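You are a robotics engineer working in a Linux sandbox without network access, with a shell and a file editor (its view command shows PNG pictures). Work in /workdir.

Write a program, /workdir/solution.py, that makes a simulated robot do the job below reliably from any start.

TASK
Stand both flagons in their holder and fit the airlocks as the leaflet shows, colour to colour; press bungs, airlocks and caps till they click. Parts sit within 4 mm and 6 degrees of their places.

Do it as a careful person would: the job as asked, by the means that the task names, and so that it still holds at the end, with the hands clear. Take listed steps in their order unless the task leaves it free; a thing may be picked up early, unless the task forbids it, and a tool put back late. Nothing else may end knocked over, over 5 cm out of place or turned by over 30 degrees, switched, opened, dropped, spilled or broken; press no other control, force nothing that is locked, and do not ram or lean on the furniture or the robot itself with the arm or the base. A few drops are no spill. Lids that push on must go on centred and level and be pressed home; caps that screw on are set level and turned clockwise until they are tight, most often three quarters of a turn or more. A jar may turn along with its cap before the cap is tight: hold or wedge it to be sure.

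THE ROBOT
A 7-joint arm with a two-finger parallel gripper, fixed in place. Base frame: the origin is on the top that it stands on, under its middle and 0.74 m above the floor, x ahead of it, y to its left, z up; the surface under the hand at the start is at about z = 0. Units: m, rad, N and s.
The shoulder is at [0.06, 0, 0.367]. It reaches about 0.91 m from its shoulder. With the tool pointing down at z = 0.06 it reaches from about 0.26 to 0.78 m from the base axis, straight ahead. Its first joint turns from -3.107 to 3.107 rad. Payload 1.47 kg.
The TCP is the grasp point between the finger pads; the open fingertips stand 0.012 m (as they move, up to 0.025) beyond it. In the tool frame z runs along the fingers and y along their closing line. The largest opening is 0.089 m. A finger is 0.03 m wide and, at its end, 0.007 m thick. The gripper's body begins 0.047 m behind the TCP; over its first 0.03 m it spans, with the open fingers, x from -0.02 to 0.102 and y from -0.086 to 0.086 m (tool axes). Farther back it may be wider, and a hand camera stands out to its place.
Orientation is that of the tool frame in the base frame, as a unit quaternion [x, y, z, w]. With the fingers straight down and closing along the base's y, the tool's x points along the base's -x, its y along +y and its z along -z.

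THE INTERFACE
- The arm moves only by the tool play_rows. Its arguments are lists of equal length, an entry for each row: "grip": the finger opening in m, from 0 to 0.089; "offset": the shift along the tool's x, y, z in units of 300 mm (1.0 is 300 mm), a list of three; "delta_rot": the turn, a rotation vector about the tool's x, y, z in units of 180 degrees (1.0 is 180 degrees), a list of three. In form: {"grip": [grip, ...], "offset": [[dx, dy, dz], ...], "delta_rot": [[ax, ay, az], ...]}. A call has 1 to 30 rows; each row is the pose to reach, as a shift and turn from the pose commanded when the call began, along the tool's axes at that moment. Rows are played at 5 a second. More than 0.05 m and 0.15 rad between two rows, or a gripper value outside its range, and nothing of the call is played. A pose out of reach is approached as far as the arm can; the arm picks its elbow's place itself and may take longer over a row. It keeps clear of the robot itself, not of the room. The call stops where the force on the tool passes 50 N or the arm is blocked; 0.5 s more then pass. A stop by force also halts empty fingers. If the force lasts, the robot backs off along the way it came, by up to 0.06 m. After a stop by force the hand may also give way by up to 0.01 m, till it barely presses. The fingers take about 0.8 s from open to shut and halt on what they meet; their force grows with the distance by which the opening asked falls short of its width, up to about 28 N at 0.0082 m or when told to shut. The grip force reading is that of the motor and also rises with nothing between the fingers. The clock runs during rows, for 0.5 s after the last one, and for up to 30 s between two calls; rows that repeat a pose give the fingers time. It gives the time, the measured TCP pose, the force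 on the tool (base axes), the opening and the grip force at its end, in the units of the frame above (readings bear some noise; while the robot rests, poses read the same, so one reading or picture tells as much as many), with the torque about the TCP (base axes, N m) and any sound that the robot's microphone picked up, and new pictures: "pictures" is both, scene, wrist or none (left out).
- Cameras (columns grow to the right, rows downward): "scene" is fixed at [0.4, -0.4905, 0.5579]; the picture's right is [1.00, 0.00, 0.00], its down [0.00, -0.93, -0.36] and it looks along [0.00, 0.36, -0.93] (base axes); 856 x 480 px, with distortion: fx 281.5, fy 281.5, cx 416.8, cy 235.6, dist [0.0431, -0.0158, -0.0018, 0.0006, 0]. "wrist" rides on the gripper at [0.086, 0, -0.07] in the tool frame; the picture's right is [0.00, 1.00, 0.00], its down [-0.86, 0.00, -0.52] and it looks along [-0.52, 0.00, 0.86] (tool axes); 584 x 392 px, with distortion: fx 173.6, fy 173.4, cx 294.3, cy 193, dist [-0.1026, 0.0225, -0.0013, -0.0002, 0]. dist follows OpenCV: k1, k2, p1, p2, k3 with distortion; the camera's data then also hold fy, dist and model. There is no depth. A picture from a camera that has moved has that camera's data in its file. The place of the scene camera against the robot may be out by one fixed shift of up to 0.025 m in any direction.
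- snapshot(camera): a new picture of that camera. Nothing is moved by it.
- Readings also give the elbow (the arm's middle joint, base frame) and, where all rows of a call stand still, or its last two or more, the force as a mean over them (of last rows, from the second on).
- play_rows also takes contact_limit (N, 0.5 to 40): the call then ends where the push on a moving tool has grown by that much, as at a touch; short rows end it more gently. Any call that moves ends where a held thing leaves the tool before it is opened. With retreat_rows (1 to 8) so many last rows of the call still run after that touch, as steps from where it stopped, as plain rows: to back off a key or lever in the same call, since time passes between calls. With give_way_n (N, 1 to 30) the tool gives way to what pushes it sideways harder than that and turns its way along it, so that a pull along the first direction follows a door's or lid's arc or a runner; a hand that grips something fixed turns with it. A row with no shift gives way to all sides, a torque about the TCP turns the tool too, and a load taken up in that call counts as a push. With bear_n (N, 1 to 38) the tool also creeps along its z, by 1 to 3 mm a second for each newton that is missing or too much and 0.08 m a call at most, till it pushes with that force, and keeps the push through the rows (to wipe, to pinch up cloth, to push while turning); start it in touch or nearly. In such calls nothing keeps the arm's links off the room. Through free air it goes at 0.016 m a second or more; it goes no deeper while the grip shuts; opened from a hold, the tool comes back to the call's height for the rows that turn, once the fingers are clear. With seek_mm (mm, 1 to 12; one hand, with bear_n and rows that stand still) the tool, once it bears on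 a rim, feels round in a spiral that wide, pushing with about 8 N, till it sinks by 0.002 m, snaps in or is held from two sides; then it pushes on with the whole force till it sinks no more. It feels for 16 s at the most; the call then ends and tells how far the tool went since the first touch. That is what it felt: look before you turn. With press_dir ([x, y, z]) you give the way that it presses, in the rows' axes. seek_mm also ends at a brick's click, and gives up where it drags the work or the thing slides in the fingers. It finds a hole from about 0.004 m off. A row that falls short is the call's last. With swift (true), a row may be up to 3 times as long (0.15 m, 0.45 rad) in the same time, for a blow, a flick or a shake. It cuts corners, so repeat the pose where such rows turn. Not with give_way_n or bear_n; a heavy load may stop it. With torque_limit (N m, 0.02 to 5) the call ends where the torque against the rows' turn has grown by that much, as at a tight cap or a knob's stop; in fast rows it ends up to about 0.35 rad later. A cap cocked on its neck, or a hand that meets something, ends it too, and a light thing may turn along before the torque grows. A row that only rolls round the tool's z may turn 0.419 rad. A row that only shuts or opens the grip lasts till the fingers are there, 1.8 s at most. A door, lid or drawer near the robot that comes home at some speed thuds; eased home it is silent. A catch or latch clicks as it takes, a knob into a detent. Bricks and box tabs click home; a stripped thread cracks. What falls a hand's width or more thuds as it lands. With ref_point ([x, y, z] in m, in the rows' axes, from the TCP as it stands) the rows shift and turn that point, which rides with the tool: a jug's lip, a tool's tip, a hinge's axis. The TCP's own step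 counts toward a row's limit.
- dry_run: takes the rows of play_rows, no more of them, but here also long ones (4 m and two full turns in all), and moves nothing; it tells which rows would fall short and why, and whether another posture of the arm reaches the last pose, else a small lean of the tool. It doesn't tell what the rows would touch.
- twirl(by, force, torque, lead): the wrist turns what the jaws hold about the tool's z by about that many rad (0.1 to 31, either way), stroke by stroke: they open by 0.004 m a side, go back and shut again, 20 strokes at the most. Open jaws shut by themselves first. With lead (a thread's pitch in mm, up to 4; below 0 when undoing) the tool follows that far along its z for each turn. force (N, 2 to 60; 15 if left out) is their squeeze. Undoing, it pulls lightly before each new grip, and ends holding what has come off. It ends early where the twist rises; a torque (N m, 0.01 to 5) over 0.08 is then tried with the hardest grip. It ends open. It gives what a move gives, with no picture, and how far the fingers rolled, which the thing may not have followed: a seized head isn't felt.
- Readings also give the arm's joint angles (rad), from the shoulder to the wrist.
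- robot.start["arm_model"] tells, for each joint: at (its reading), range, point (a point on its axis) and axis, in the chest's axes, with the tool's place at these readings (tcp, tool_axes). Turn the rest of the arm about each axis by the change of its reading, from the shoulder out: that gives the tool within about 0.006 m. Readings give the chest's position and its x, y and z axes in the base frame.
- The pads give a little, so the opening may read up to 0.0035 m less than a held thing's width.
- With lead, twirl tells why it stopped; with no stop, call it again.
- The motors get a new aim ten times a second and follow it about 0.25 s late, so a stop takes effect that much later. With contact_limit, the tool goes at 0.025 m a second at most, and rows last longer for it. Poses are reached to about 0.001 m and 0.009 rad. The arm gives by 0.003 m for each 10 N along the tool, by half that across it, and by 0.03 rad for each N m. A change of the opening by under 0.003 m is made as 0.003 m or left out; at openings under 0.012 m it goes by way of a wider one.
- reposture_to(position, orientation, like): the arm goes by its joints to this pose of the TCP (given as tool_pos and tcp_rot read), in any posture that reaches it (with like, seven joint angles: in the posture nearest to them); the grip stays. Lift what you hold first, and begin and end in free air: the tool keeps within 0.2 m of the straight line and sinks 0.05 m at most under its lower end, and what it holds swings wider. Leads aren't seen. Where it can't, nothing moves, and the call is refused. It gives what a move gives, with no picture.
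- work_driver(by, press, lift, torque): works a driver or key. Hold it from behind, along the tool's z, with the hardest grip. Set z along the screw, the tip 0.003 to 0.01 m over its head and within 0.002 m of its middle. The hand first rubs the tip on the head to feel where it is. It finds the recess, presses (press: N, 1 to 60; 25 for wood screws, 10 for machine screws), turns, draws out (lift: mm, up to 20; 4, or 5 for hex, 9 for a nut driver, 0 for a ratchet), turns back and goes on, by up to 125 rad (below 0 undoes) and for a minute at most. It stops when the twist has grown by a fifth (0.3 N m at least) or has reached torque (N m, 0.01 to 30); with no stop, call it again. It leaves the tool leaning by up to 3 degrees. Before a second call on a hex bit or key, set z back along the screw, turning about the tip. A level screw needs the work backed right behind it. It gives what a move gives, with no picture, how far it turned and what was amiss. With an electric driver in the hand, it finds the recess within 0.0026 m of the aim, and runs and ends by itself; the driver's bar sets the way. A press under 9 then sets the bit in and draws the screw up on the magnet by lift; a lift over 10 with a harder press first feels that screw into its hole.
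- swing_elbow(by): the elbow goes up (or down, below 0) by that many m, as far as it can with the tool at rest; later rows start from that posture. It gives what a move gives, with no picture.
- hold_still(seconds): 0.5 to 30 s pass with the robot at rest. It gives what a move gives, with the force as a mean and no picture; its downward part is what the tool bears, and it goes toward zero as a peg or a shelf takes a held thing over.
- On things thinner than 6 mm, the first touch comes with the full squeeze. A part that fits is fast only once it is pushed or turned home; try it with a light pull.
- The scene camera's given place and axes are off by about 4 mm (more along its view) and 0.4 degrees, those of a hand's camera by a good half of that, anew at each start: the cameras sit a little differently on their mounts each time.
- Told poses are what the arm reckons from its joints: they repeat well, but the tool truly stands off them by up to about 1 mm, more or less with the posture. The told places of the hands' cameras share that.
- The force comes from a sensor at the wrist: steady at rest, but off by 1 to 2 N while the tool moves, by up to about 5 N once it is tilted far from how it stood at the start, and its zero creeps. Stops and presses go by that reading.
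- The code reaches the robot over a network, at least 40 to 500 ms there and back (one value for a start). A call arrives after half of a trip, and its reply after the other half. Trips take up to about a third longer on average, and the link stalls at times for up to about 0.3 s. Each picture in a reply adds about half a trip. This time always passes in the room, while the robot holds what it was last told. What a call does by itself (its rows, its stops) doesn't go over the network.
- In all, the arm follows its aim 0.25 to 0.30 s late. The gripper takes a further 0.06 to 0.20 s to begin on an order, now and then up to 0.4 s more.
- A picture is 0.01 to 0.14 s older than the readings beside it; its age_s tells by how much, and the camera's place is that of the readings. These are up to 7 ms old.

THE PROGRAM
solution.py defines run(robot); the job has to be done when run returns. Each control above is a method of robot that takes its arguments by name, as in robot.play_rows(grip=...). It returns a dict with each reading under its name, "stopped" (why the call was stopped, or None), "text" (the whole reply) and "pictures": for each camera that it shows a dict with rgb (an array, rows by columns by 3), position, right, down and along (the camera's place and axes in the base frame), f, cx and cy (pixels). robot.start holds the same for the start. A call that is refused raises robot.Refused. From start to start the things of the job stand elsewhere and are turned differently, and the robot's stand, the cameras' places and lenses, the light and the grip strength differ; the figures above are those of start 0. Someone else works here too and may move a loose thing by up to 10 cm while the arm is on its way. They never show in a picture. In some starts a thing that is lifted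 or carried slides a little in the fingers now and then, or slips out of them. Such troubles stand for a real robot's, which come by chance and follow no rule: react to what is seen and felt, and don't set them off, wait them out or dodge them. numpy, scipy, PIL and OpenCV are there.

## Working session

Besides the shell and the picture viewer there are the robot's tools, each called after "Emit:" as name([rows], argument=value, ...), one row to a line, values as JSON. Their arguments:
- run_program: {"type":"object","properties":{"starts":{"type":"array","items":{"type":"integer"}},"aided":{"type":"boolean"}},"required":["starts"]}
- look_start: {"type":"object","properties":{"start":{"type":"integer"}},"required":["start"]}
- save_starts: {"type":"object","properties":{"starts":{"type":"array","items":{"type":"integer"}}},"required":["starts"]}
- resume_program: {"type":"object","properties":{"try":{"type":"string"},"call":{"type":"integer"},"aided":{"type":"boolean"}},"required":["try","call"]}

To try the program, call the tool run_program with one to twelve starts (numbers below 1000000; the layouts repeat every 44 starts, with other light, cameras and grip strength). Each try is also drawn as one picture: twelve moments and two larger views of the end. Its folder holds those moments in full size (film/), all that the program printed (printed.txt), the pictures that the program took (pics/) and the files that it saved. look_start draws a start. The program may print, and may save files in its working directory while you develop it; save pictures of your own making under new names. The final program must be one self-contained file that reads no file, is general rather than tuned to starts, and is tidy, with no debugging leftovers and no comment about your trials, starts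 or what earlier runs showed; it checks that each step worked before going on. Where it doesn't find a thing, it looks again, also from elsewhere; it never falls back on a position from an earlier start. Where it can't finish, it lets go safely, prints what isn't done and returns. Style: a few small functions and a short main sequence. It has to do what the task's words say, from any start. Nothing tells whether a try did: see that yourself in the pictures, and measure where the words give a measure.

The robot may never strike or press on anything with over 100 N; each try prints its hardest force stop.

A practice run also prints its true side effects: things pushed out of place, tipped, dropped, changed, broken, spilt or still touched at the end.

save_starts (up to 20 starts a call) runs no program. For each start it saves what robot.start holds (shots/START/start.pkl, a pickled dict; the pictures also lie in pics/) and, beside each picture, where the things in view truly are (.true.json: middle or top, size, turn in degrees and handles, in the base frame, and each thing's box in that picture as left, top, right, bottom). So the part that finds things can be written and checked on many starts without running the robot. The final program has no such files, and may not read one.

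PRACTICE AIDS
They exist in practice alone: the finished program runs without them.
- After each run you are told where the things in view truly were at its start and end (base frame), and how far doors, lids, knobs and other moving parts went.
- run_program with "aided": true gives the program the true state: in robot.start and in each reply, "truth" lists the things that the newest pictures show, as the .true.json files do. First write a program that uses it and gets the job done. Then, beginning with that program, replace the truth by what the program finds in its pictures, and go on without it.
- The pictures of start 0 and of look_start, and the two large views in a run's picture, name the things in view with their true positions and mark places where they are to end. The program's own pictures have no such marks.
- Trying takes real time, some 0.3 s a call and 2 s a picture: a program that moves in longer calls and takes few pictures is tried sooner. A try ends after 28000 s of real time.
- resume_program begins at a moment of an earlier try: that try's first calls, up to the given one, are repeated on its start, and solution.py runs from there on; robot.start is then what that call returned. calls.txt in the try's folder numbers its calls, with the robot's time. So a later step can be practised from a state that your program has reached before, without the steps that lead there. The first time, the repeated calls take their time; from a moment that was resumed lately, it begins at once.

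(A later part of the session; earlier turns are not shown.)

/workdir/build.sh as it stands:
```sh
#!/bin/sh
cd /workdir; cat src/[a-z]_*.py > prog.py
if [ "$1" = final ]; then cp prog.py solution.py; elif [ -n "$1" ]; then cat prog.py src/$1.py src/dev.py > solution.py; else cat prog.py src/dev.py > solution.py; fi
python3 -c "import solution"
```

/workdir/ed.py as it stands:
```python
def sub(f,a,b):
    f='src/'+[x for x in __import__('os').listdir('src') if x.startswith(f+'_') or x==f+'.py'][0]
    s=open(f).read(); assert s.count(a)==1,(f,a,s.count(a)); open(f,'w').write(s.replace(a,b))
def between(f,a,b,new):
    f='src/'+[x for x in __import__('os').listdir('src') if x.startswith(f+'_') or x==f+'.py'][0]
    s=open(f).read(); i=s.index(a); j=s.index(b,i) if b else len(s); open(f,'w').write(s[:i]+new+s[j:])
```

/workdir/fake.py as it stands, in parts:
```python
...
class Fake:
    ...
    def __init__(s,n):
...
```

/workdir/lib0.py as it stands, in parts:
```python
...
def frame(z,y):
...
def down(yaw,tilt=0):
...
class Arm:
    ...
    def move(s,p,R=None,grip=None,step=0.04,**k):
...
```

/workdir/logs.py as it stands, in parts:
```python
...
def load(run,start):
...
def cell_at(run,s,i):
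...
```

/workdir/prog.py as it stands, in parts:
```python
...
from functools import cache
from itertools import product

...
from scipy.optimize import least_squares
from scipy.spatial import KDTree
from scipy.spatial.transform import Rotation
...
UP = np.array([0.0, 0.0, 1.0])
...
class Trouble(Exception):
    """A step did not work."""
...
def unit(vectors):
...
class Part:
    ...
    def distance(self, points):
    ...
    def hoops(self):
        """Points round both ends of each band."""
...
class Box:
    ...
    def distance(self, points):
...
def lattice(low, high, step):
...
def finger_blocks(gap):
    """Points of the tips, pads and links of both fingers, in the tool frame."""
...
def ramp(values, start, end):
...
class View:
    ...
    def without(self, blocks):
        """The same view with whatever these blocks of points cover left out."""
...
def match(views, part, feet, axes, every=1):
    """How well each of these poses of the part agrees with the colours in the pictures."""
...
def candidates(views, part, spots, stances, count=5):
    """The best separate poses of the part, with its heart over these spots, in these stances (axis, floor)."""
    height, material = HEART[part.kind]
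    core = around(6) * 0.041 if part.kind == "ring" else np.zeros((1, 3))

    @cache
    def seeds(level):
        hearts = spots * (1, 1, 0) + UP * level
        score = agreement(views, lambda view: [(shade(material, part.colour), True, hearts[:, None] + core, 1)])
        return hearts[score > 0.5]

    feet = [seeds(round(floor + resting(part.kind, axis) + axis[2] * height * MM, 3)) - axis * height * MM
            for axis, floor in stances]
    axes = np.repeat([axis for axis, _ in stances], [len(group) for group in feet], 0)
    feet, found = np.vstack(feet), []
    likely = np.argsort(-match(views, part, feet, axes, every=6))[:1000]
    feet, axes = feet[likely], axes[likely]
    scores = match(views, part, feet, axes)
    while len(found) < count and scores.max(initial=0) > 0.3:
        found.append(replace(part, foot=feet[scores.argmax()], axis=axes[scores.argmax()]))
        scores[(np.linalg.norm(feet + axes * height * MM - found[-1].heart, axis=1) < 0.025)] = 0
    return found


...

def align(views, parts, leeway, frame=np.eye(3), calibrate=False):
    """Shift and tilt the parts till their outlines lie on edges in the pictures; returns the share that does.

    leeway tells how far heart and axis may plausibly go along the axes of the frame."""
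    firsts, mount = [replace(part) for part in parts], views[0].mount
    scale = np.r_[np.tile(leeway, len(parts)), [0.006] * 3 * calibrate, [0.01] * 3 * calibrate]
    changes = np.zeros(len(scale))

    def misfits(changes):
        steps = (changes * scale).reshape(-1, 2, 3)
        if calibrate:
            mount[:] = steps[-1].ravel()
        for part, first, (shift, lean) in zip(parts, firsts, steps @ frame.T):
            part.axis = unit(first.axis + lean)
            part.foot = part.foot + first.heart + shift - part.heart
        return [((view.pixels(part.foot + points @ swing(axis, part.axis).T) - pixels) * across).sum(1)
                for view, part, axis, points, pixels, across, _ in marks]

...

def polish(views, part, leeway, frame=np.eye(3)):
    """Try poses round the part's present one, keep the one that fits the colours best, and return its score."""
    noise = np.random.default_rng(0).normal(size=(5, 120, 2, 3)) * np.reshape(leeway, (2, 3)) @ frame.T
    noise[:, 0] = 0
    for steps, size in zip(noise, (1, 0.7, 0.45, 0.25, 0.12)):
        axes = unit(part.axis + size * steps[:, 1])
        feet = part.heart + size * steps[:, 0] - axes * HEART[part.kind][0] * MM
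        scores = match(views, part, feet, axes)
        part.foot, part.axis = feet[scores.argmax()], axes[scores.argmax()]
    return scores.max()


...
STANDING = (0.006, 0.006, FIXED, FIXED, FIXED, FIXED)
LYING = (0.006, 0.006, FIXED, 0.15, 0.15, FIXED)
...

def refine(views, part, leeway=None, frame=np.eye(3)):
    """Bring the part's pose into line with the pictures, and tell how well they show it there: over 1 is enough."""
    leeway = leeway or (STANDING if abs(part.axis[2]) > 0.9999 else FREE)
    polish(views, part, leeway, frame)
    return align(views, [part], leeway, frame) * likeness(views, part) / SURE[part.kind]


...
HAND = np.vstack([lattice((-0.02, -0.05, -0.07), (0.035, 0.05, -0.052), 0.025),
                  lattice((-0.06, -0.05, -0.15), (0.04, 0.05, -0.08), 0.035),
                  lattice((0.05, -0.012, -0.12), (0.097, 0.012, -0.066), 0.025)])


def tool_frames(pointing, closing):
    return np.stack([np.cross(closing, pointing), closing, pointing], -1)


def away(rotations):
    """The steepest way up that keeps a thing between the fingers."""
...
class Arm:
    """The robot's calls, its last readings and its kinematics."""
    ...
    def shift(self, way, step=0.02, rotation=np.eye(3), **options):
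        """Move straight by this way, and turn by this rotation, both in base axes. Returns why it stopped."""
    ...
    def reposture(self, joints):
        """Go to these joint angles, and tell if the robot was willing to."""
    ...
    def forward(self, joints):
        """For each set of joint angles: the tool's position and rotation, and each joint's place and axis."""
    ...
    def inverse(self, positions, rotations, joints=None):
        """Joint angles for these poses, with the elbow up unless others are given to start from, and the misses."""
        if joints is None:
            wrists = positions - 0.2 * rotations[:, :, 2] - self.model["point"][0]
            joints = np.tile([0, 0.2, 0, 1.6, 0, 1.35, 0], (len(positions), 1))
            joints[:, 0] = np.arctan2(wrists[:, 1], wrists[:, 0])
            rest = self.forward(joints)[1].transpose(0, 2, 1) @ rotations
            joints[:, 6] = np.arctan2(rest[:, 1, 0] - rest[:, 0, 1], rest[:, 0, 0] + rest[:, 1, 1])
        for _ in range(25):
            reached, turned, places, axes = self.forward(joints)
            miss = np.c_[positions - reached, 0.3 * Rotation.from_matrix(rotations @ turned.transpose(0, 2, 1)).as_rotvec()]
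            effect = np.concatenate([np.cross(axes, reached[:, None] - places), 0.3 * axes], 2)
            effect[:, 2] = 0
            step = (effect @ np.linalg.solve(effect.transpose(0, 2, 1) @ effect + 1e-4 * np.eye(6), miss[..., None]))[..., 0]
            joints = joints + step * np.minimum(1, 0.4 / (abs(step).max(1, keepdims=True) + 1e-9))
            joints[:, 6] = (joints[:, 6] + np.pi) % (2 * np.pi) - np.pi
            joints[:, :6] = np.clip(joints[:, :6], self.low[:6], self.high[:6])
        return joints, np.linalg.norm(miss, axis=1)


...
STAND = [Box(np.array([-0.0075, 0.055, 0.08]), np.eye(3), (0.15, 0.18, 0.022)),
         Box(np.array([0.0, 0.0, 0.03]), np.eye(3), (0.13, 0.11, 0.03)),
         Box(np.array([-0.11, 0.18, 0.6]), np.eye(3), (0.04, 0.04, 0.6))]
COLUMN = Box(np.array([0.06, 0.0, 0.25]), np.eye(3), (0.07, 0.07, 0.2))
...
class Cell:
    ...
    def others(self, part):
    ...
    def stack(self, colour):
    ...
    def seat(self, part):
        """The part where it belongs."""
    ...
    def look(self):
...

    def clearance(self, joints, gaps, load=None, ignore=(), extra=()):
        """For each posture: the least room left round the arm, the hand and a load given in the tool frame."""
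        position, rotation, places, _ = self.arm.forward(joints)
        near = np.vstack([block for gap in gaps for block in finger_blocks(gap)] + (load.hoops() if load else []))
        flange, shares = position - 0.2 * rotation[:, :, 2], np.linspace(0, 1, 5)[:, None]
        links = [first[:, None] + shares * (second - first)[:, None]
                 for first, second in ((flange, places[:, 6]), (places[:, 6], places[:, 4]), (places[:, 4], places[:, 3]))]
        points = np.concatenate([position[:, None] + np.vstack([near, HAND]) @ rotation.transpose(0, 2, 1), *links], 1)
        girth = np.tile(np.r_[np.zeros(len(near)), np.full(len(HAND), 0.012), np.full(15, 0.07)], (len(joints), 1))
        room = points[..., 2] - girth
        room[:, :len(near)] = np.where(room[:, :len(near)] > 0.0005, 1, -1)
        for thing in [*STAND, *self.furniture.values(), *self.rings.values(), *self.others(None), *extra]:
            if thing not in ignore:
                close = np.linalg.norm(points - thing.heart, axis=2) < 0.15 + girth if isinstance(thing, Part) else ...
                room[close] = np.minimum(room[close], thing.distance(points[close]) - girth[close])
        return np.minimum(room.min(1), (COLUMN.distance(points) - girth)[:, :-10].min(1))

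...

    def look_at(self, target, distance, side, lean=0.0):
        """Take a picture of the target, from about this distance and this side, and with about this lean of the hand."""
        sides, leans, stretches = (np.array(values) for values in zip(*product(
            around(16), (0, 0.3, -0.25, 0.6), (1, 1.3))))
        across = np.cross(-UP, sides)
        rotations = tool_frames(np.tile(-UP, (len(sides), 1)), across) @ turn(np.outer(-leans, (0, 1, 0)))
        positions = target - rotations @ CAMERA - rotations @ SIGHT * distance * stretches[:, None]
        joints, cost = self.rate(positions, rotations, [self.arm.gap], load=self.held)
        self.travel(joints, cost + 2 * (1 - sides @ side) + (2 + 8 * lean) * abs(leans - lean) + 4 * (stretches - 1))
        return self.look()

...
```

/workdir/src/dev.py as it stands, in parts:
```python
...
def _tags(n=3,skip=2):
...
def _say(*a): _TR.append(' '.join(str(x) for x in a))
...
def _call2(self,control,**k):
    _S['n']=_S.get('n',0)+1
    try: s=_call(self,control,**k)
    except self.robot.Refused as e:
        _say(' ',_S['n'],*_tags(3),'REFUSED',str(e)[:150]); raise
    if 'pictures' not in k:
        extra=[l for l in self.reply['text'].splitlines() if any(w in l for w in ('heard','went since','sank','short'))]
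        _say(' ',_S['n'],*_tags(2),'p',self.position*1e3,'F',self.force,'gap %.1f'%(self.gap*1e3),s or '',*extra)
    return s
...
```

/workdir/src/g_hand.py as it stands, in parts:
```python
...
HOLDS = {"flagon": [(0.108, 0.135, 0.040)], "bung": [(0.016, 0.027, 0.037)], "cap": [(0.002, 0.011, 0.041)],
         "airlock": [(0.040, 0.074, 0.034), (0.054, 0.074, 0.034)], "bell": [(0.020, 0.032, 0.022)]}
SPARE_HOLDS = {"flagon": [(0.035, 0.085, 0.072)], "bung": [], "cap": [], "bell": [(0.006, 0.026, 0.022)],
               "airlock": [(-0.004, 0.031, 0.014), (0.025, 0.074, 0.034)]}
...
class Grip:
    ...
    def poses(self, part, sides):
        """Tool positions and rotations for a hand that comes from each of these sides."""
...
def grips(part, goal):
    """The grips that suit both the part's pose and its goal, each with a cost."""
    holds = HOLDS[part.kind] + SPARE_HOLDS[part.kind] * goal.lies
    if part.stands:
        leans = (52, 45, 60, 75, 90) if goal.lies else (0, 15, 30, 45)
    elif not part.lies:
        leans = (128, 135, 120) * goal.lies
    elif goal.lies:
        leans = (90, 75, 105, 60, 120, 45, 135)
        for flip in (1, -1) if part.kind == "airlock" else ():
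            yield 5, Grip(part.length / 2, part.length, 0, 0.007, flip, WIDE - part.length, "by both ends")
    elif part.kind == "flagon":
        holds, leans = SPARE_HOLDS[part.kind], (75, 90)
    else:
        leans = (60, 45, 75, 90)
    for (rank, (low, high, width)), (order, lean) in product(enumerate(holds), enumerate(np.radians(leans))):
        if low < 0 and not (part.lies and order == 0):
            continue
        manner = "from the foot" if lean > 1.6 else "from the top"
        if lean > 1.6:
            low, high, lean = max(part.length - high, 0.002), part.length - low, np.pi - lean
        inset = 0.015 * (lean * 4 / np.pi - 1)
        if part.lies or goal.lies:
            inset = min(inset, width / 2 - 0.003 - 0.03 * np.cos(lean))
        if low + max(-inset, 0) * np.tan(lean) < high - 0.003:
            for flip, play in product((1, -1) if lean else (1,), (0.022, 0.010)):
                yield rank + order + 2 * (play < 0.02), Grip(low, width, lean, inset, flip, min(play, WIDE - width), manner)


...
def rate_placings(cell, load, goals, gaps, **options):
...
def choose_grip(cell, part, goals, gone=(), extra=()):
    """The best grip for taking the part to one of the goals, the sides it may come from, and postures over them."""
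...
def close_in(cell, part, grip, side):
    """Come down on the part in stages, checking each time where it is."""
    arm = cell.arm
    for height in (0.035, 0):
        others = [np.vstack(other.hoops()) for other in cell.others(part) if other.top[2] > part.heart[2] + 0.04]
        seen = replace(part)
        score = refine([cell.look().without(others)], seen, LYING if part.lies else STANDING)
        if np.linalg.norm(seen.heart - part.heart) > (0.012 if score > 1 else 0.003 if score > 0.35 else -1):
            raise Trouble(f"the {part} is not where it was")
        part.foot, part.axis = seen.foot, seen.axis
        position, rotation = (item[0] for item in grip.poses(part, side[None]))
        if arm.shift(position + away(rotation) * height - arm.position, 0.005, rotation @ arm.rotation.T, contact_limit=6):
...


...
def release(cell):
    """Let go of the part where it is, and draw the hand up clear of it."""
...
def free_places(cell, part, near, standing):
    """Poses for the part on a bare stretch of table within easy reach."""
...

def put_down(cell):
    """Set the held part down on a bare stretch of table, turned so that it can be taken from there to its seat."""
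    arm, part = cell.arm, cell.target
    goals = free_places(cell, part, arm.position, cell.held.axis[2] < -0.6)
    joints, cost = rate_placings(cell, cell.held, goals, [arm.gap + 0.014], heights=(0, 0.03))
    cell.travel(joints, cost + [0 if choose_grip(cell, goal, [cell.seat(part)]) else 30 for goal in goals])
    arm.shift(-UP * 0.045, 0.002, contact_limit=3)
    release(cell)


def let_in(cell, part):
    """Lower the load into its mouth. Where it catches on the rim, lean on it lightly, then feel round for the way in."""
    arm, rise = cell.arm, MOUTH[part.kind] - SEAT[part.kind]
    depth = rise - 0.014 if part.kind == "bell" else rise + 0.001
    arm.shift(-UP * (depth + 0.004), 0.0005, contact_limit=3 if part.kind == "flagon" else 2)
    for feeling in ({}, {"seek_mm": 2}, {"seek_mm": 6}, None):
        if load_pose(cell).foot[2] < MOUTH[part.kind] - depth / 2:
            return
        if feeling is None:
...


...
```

```bash
cd /workdir && python3 - <<'E'
from logs import *
from fake import Fake
np.set_printoptions(precision=2)
O=pickle.load(open('runs/026_start3/probe.pkl','rb')); arm=Arm(Fake(3)); ok_=[]
for q0,q,ok,q1,t in O:
    l=np.linspace(q0,q,20); P,R,pl,_=arm.forward(l); dip=min(P[0,2],P[-1,2])-P[:,2].min()
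    sh=np.array([.06,0,.367]); s=np.linspace(0,1,8)[:,None]; up=sh+s*(pl[-1,3]-sh)
    hand=P[-1]-np.linspace(0,.2,6)[:,None]*R[-1,:,2]; d=np.linalg.norm(hand[:,None]-up,axis=2).min()
    if ok==True: ok_.append((dip,d,q[3],q[5],R[-1,2,2]))
    elif q[3]<3.06: print(q,'dip %.3f hand-upper %.2f'%(dip,d),'pointing z %.2f'%R[-1,2,2],'j4 from %.2f'%q0[3])
A=np.array(ok_); print(A.min(0),A.max(0), np.sort(A[:,2])[-8:])
E
```

```text
[ 0.23 -0.39  0.    2.5   2.04  2.6  -0.38] dip 0.000 hand-upper 0.29 pointing z 0.64 j4 from 2.50
[-0.15  0.78  0.    2.5   2.06  2.16  2.95] dip 0.000 hand-upper 0.36 pointing z 0.49 j4 from 2.62
[-0.6   0.48  0.    2.57  2.16  2.04  2.95] dip 0.000 hand-upper 0.36 pointing z 0.50 j4 from 2.50
[-0.54  0.53  0.    2.54  2.2   2.6   1.87] dip 0.000 hand-upper 0.30 pointing z 0.88 j4 from 2.81
[-0.48 -0.14  0.    2.93  2.2   2.45  2.63] dip 0.000 hand-upper 0.27 pointing z 0.85 j4 from 2.55
[0.51 0.09 0.   2.5  1.64 2.14 1.37] dip 0.000 hand-upper 0.34 pointing z 0.49 j4 from 2.50
[0.64 0.48 0.   2.99 1.96 1.96 2.95] dip 0.000 hand-upper 0.24 pointing z 0.25 j4 from 2.67
[0.31 0.37 0.   3.05 2.2  2.04 2.47] dip 0.000 hand-upper 0.23 pointing z 0.29 j4 from 2.67
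[-0.23  0.9   0.    2.86  1.95  2.6  -1.37] dip 0.000 hand-upper 0.26 pointing z 0.59 j4 from 2.75
[-0.5   0.47  0.    2.5   1.61  2.6  -1.87] dip 0.000 hand-upper 0.26 pointing z 0.85 j4 from 2.50
[-0.12  0.2   0.    2.5   0.59  2.6  -0.76] dip 0.000 hand-upper 0.13 pointing z 0.59 j4 from 2.50
[ 0.02 -0.28  0.    2.89  1.64  2.41 -0.02] dip 0.000 hand-upper 0.24 pointing z 0.67 j4 from 2.50
[-0.05  0.01  0.    2.5   2.04  1.95  0.92] dip 0.000 hand-upper 0.37 pointing z 0.55 j4 from 2.50
[ 0.    0.19  2.5   0.77 -0.91] [0.01 0.38 3.07 2.6  0.91] [2.93 2.93 2.98 3.   3.02 3.02 3.06 3.07]
```

```bash
cd /workdir; for s in 0 7 13; do echo "== $s"; grep -B7 "^!! [^f]" runs/025_start$s/trace.txt | grep -v "^LOOK\|reposture travel p\|^--" | sed 's/  */ /g; s/stopped in row \([0-9]*\): \(.\{28\}\).*/STOP\1 \2/' | uniq | cut -c1-130; done
```

```text
== 0
refine yellow bell n1 2.3 foot [175.2 -22.7 -0. ] tilt 0.0 err [ 1.2 0.3 -0. ] truetilt 0
 215 shift close_in p [181.8 -21. 83.6] F [ 0.2 0.4 -0.2] gap 31.9 
refine yellow bell n1 0.6 foot [164.8 -26.4 -0. ] tilt 0.0 err [-9.2 -3.4 -0. ] truetilt 0
!! pick the yellow bell is not where it was
== 7
refine red bung n1 2.4 foot [ 212. -159.3 0. ] tilt 0.0 err [-0. -0.3 -0.5] truetilt 0
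 131 shift close_in p [ 208.6 -162.4 78.9] F [-0.4 0. -0.1] gap 46.7 
refine red bung n1 2.4 foot [ 212. -159.5 -0. ] tilt 0.0 err [ 0. -0.5 -0.5] truetilt 0
 133 shift close_in p [ 209.5 -163. 45.9] F [-0.7 0. 0.2] gap 46.7 STOP7 the force on the tool change
!! pick the fingers met something by the red bung
refine red bung n1 2.5 foot [ 211.7 -159.5 0. ] tilt 0.0 err [-0.3 -0.5 -0.5] truetilt 0
 164 shift close_in p [ 208.6 -162.5 79.4] F [-0.2 0.2 -0.1] gap 46.7 
refine red bung n1 2.2 foot [ 212. -159.2 0. ] tilt 0.0 err [-0. -0.2 -0.5] truetilt 0
 166 shift close_in p [ 208.9 -161.9 46. ] F [-0.2 0.1 -0.1] gap 46.7 STOP8 the force on the tool change
!! pick the fingers met something by the red bung
== 13
 100 stay grip p [ 208.1 -470.9 193.9] F [-0.3 0.3 -0.2] gap 62.0 
refine red flagon n1 1.3 foot [ 78.3 -593.2 0. ] tilt 0.0 err [ 0.3 0.8 -0.5] truetilt 0
 103 shift close_in p [ 77.7 -593.1 166.4] F [-0.4 0.1 -0.1] gap 62.0 
refine red flagon n1 0.4 foot [ 79.1 -588.5 -0. ] tilt 0.0 err [ 1.1 5.5 -0.5] truetilt 0
!! pick the red flagon is not where it was
refine yellow bell n1 2.4 foot [ 301.2 -692.7 0.1] tilt 0.0 err [-0.8 0.3 0.1] truetilt 0
 288 shift close_in p [ 300.4 -691. 83. ] F [-0.1 0.1 -0.3] gap 44.0 
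refine yellow bell n1 0.0 foot [ 331.7 -671.8 0. ] tilt 0.0 err [ 35.7 -38.8 0. ] truetilt 0
!! pick the yellow bell is not where it was
pick red cap ok
 387 reposture travel insert REFUSED it found no way there; nothing moved
 388 reposture travel insert REFUSED it found no way there; nothing moved
 389 reposture travel insert REFUSED it found no way there; nothing moved
 390 reposture travel insert REFUSED it found no way there; nothing moved
 391 reposture travel insert REFUSED it found no way there; nothing moved
 392 reposture travel insert REFUSED it found no way there; nothing moved
!! insert there is no clear way for the arm
```

```bash
cd /workdir && python3 - <<'E'
from ed import *
sub('a','from itertools import product','from itertools import pairwise, product')
sub('a','from scipy.spatial import KDTree','from scipy.sparse.csgraph import dijkstra\nfrom scipy.spatial import KDTree')
between('e','    def clearance(','    def look_at(','''    def clearance(self, joints, gaps, load=None, ignore=(), extra=(), skim=False):
        """For each posture: the least room left round the arm, the hand and a load given in the tool frame.

        With skim, the fingers and the load only have to stay above the table."""
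        position, rotation, places, _ = self.arm.forward(joints)
        near = np.vstack([block for gap in gaps for block in finger_blocks(gap)] + (load.hoops() if load else []))
        flange, shares = position - 0.2 * rotation[:, :, 2], np.linspace(0, 1, 5)[:, None]
        links = [first[:, None] + shares * (second - first)[:, None]
                 for first, second in ((flange, places[:, 6]), (places[:, 6], places[:, 4]), (places[:, 4], places[:, 3]))]
        points = np.concatenate([position[:, None] + np.vstack([near, HAND]) @ rotation.transpose(0, 2, 1), *links], 1)
        girth = np.tile(np.r_[np.zeros(len(near)), np.full(len(HAND), 0.012), np.full(15, 0.07)], (len(joints), 1))
        room = points[..., 2] - girth
        if skim:
            room[:, :len(near)] = np.sign(room[:, :len(near)] - 0.0005)
        for thing in [*STAND, *self.furniture.values(), *self.rings.values(), *self.others(None), *extra]:
            if thing not in ignore:
                close = np.linalg.norm(points - thing.heart, axis=2) < 0.15 + girth if isinstance(thing, Part) else ...
                room[close] = np.minimum(room[close], thing.distance(points[close]) - girth[close])
        return np.minimum(room.min(1), (COLUMN.distance(points) - girth)[:, :-10].min(1))

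    def rate(self, positions, rotations, gaps, heights=(0,), **options):
        """A cost for each pose and those at these heights over it, which grows near obstacles and the joints' limits.

        Returns the joint angles at the last height, and the costs."""
        arm, worst = self.arm, np.zeros(len(positions))
        for height in heights:
            joints, slack = arm.inverse(positions + away(rotations) * height, rotations)
            room, alive = np.zeros(len(joints)), (slack > 0) & np.isfinite(worst)
            if alive.any():
                room[alive] = self.clearance(joints[alive], gaps, skim=True, **options)
            cost = 12 * ramp(room, 0.025, 0) ** 3 + 4 * ramp(slack, 0.6, -0.1) ** 2
            worst = np.maximum(worst, np.where(room > 0.001, cost, np.inf))
        return joints, worst + 0.2 * abs(joints - arm.joints).max(1) + 2 * self.setbacks * self.luck.random(len(worst))

    def waypoints(self, goal):
        """The present posture, the goal, and clear ones to pass through: over those two, or high with the hand down."""
        arm, ends = self.arm, np.array([self.arm.joints, goal])
        end, rise, out = (np.array(values) for values in zip(*product((0, 1), (0.05, 0.12, 0.2, 0.3), (0, 0.08, -0.08))))
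        positions, rotations = arm.forward(ends[end])[:2]
        raised, slack = arm.inverse(positions + np.outer(rise, UP) + unit(positions * (1, 1, 0)) * out[:, None],
                                    rotations, ends[end])
        high = [(first, 0.2, 0, elbow, 0, np.pi - 0.2 - elbow, last)
                for first, elbow, last in product(np.linspace(*ends[:, 0], 3), (1.8, 1.3), ends[:, 6])]
        between = np.vstack([raised[slack > 0], high])
        return np.vstack([ends, between[self.clearance(between, [arm.gap], self.held) > 0.015]])

    def risk(self, first, second):
        """A cost for going straight between two postures, which grows near obstacles and where a flagon is tilted."""
        span = np.linalg.norm((second - first) * LEVERS)
        travelled = np.linspace(0, span, int(span / 0.012) + 3)
        line = first + np.outer(travelled / (span + 1e-9), second - first)
        room, ups = self.clearance(line, [self.arm.gap], self.held), self.arm.forward(line)[1][:, 2]
        if room.min() < min(0.004, room[0], room[-1]) - 0.002 or ups[:, 2].max() > max(0.1, *ups[[0, -1], 2]) + 0.05:
            return np.inf
        wanted = np.minimum(np.minimum(room[0] + 0.2 * travelled, room[-1] + 0.2 * (span - travelled)), 0.03)
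        tilts = np.arccos(np.clip(ups @ self.held.axis, -1, 1)) if self.held and self.held.kind == "flagon" else np.zeros(2)
        return 80 * (wanted - room).max() + 10 * max(0.03 - room[-1], 0) + 4 * max(tilts.max() - max(tilts[[0, -1]]) - 0.15, 0)

    def route(self, goal):
        """Postures on the cheapest way from here to the goal, in short steps, or none if there is no way."""
        nodes, checked = self.waypoints(goal), set()
        costs = np.linalg.norm((nodes[:, None] - nodes) * LEVERS, axis=2) + 0.1
        while True:
            following, path = dijkstra(costs, indices=1, return_predecessors=True)[1], [0]
            while path[-1] not in (1, -9999):
                path.append(following[path[-1]])
            if path[-1] != 1:
                return []
            if checked >= set(pairwise(path)):
                break
            for first, second in set(pairwise(path)) - checked:
                costs[second, first] += self.risk(nodes[first], nodes[second])
                checked.add((first, second))
        return [step for first, second in pairwise(nodes[path])
                for step in np.linspace(first, second, int(np.max(abs(second - first) / STRIDES)) + 2)[1:]]

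    def travel(self, joints, cost):
        """Go to the cheapest of these postures that the arm can get to, and tell which one that is."""
        for index in np.argsort(cost)[:min(6, np.isfinite(cost).sum())]:
            if (way := self.route(joints[index])) and all(self.arm.reposture(step) for step in way):
                return index
        raise Trouble("there is no clear way for the arm")

''')
sub('d','''def tool_frames(''','''# For each joint: about how far the hand goes for a turn of one radian, and the most that it turns in one move.
LEVERS, STRIDES = np.array([0.5, 0.5, 0.3, 0.4, 0.25, 0.25, 0.1]), np.array([0.7, 0.5, 0.6, 0.6, 0.7, 0.6, 1.4])


def tool_frames(''')
sub('d','''lattice((0.05, -0.012, -0.12), (0.097, 0.012, -0.066), 0.025)])

''','''lattice((0.05, -0.012, -0.12), (0.097, 0.012, -0.066), 0.025)])''')
sub('d','''        """Joint angles for these poses, with the elbow up unless others are given to start from, and the misses."""''',
'''        """Joint angles for these poses, with the elbow up unless others are given to start from.

        Also returns how far the joints are from their limits, which is negative where a pose can't be taken."""''')
sub('d','''        return joints, np.linalg.norm(miss, axis=1)''','''        slack = np.minimum(joints - self.low, self.high - joints).min(1) - 0.1
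        return joints, np.where(np.linalg.norm(miss, axis=1) < 0.001, slack, -1)''')
sub('g','''    holds = HOLDS[part.kind] + SPARE_HOLDS[part.kind] * goal.lies
''','''    holds = HOLDS[part.kind] + SPARE_HOLDS.get(part.kind, []) * goal.lies
    if part.kind == "flagon" and part.lies:
        holds = [BELLY]
''')
sub('g','''    elif part.kind == "flagon":
        holds, leans = SPARE_HOLDS[part.kind], (75, 90)
    else:
        leans = (60, 45, 75, 90)''','''    else:
        leans = (60, 75, 90) if part.kind == "flagon" else (60, 45, 75, 90)''')
between('g','SPARE_HOLDS = {','HOVER','''SPARE_HOLDS = {"bell": [(0.006, 0.026, 0.022)], "airlock": [(-0.004, 0.031, 0.014), (0.025, 0.074, 0.034)]}
BELLY = 0.035, 0.085, 0.072
''')
sub('g','''        seen = replace(part)
        score = refine([cell.look().without(others)], seen, LYING if part.lies else STANDING)
''','''        views, guesses = [cell.look().without(others)], [replace(part), replace(part)]
        scores = [refine(views, guess, LYING if part.lies else STANDING, roam) for guess, roam in zip(guesses, (False, True))]
        seen, score = guesses[np.argmax(scores)], max(scores)
''')
sub('c','def refine(views, part, leeway=None, frame=np.eye(3)):','def refine(views, part, leeway=None, roam=True):')
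sub('c','''    polish(views, part, leeway, frame)
    return align(views, [part], leeway, frame)''','''    if roam:
        polish(views, part, leeway)
    return align(views, [part], leeway)''')
sub('c','def polish(views, part, leeway, frame=np.eye(3)):','def polish(views, part, leeway):')
sub('c','np.reshape(leeway, (2, 3)) @ frame.T','np.reshape(leeway, (2, 3))')
sub('c','def align(views, parts, leeway, frame=np.eye(3), calibrate=False):','def align(views, parts, leeway, calibrate=False):')
sub('c','steps @ frame.T','steps')
sub('c','may plausibly go along the axes of the frame.','may plausibly go along x, y and z.')
sub('c','''keep the one that fits the colours best, and return its score."""''','''and keep the one that fits the colours best."""''')
sub('c','''        scores = match(views, part, feet, axes)
        part.foot, part.axis = feet[scores.argmax()], axes[scores.argmax()]
    return scores.max()
''','''        best = match(views, part, feet, axes).argmax()
        part.foot, part.axis = feet[best], axes[best]
''')
between('g','def put_down(','def let_in(','''def put_down(cell):
    """Set the held part down on a bare stretch of table, turned so that it can be taken from there to its seat."""
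    arm, part, choices = cell.arm, cell.target, []
    for standing in (True, False):
        goals = free_places(cell, part, arm.position, standing)
        joints, cost = rate_placings(cell, cell.held, goals, [arm.gap + 0.014], heights=(0, 0.06))
        if np.isfinite(cost).any():
            choices.append((joints, cost + [5 * goal.lies + 30 * (not choose_grip(cell, goal, [cell.seat(part)]))
                                            for goal in goals]))
    if not choices:
        raise Trouble(f"there is no room to put the {part} down")
    cell.travel(*(np.concatenate(items) for items in zip(*choices)))
    arm.shift(-UP * 0.07, 0.002, contact_limit=3)
    release(cell)


''')
sub('dev',"_say(' ',_S['n'],*_tags(3),'REFUSED',str(e)[:150])","_say(' ',_S['n'],*_tags(3),'REFUSED',str(e)[:60],np.round(k.get('like',0),2).tolist(),np.round(self.joints,2).tolist())")
sub('dev',"s or '',*extra)","s or '',*extra,*([np.round(self.joints,2).tolist()] if 'like' in k else []))")
E
sed -n '/def free_places/,/^def put_down/p' src/g_hand.py; ./build.sh; cat > t4.py <<'E'
from logs import *
import time
cell,L=cell_at(25,3,-1); arm=cell.arm; p=cell.parts[5]
grip,sides,J,C=choose_grip(cell,p,[cell.seat(p)]); side=sides[C.argmin()]; print(grip,side)
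P,R=(x[0] for x in grip.poses(p,side[None])); arm.shift(P+away(R)*.05-arm.position,rotation=R@arm.rotation.T); arm.grip(.0335); cell.held=grip.load(p,side); p.foot=None
J,C=rate_placings(cell,cell.held,[cell.seat(p)],[.047],heights=(0,.055),ignore=cell.stack('red'))
print(arm.joints,C.round(0))
for i in np.argsort(C)[:3]:
    t=time.time(); w=np.array(cell.route(J[i])); print('goal',J[i],C[i],time.time()-t)
    if len(w): print(np.c_[w,arm.forward(w)[0],cell.clearance(w,[.0335],cell.held)*100].round(2))
E
python3 t4.py
```

```text
def free_places(cell, part, near, standing):
    """Poses for the part on a bare stretch of table within easy reach."""
    spots = cell.spots((-0.4, 0.4), (-0.2, 0.16), 0.02)
    things = [*STAND, *cell.furniture.values(), *cell.others(part)]
    room = np.min([thing.distance(spots + 0.015 * UP) for thing in things]
                  + [np.linalg.norm(spots - ring.foot, axis=1) - 0.08 for ring in cell.rings.values()], 0)
    cost = (10 * ramp(room, 0.11, 0) + 10 * ramp(abs(np.linalg.norm(spots, axis=1) - 0.48), 0.12, 0.3)
            + 3 * np.linalg.norm(spots - near, axis=1) + cell.setbacks * cell.luck.random(len(spots)))
    return [replace(part, foot=spots[cost.argmin()] - axis * (1, 1, 0) * part.length / 2 + UP * resting(part.kind, axis),
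                    axis=axis) for axis in ([UP] if standing and part.kind != "airlock" else around(12))]


def put_down(cell):/workdir/prog.py:680: UserWarning: Graph has negative weights: dijkstra will give inaccurate results if the graph contains negative cycles. Consider johnson or bellman_ford.
  following, path = dijkstra(costs, indices=1, return_predecessors=True)[1], [0]
terminate called after throwing an instance of 'std::bad_alloc'
  what():  std::bad_alloc
bash:  5138 Aborted                    python3 t4.py
```

```bash
cd /workdir && ls && wc -l src/*.py
```

```text
build.sh
cal1.npy
ed.py
fake.py
fit.py
geo.py
kin.py
lib0.py
logs.py
model1.py
mont.py
old
pics
prog.py
runs
shots
show.py
sm.py
snaps.py
solution.py
src
start0
t3.py
t4.py
t_cal.py
t_close.py
t_dbg.py
t_exam.py
t_grip.py
t_inv.py
t_leaf.py
t_maps.py
t_mouth.py
t_plan.py
t_ring.py
t_why.py
tr.sh
v
zoom.py
  162 src/a_shapes.py
  188 src/b_vision.py
  111 src/c_fit.py
  104 src/d_arm.py
   67 src/dev.py
  154 src/e_cell.py
   45 src/exp1.py
   18 src/exp2.py
  186 src/f_find.py
  261 src/g_hand.py
   84 src/z_main.py
 1380 total
```

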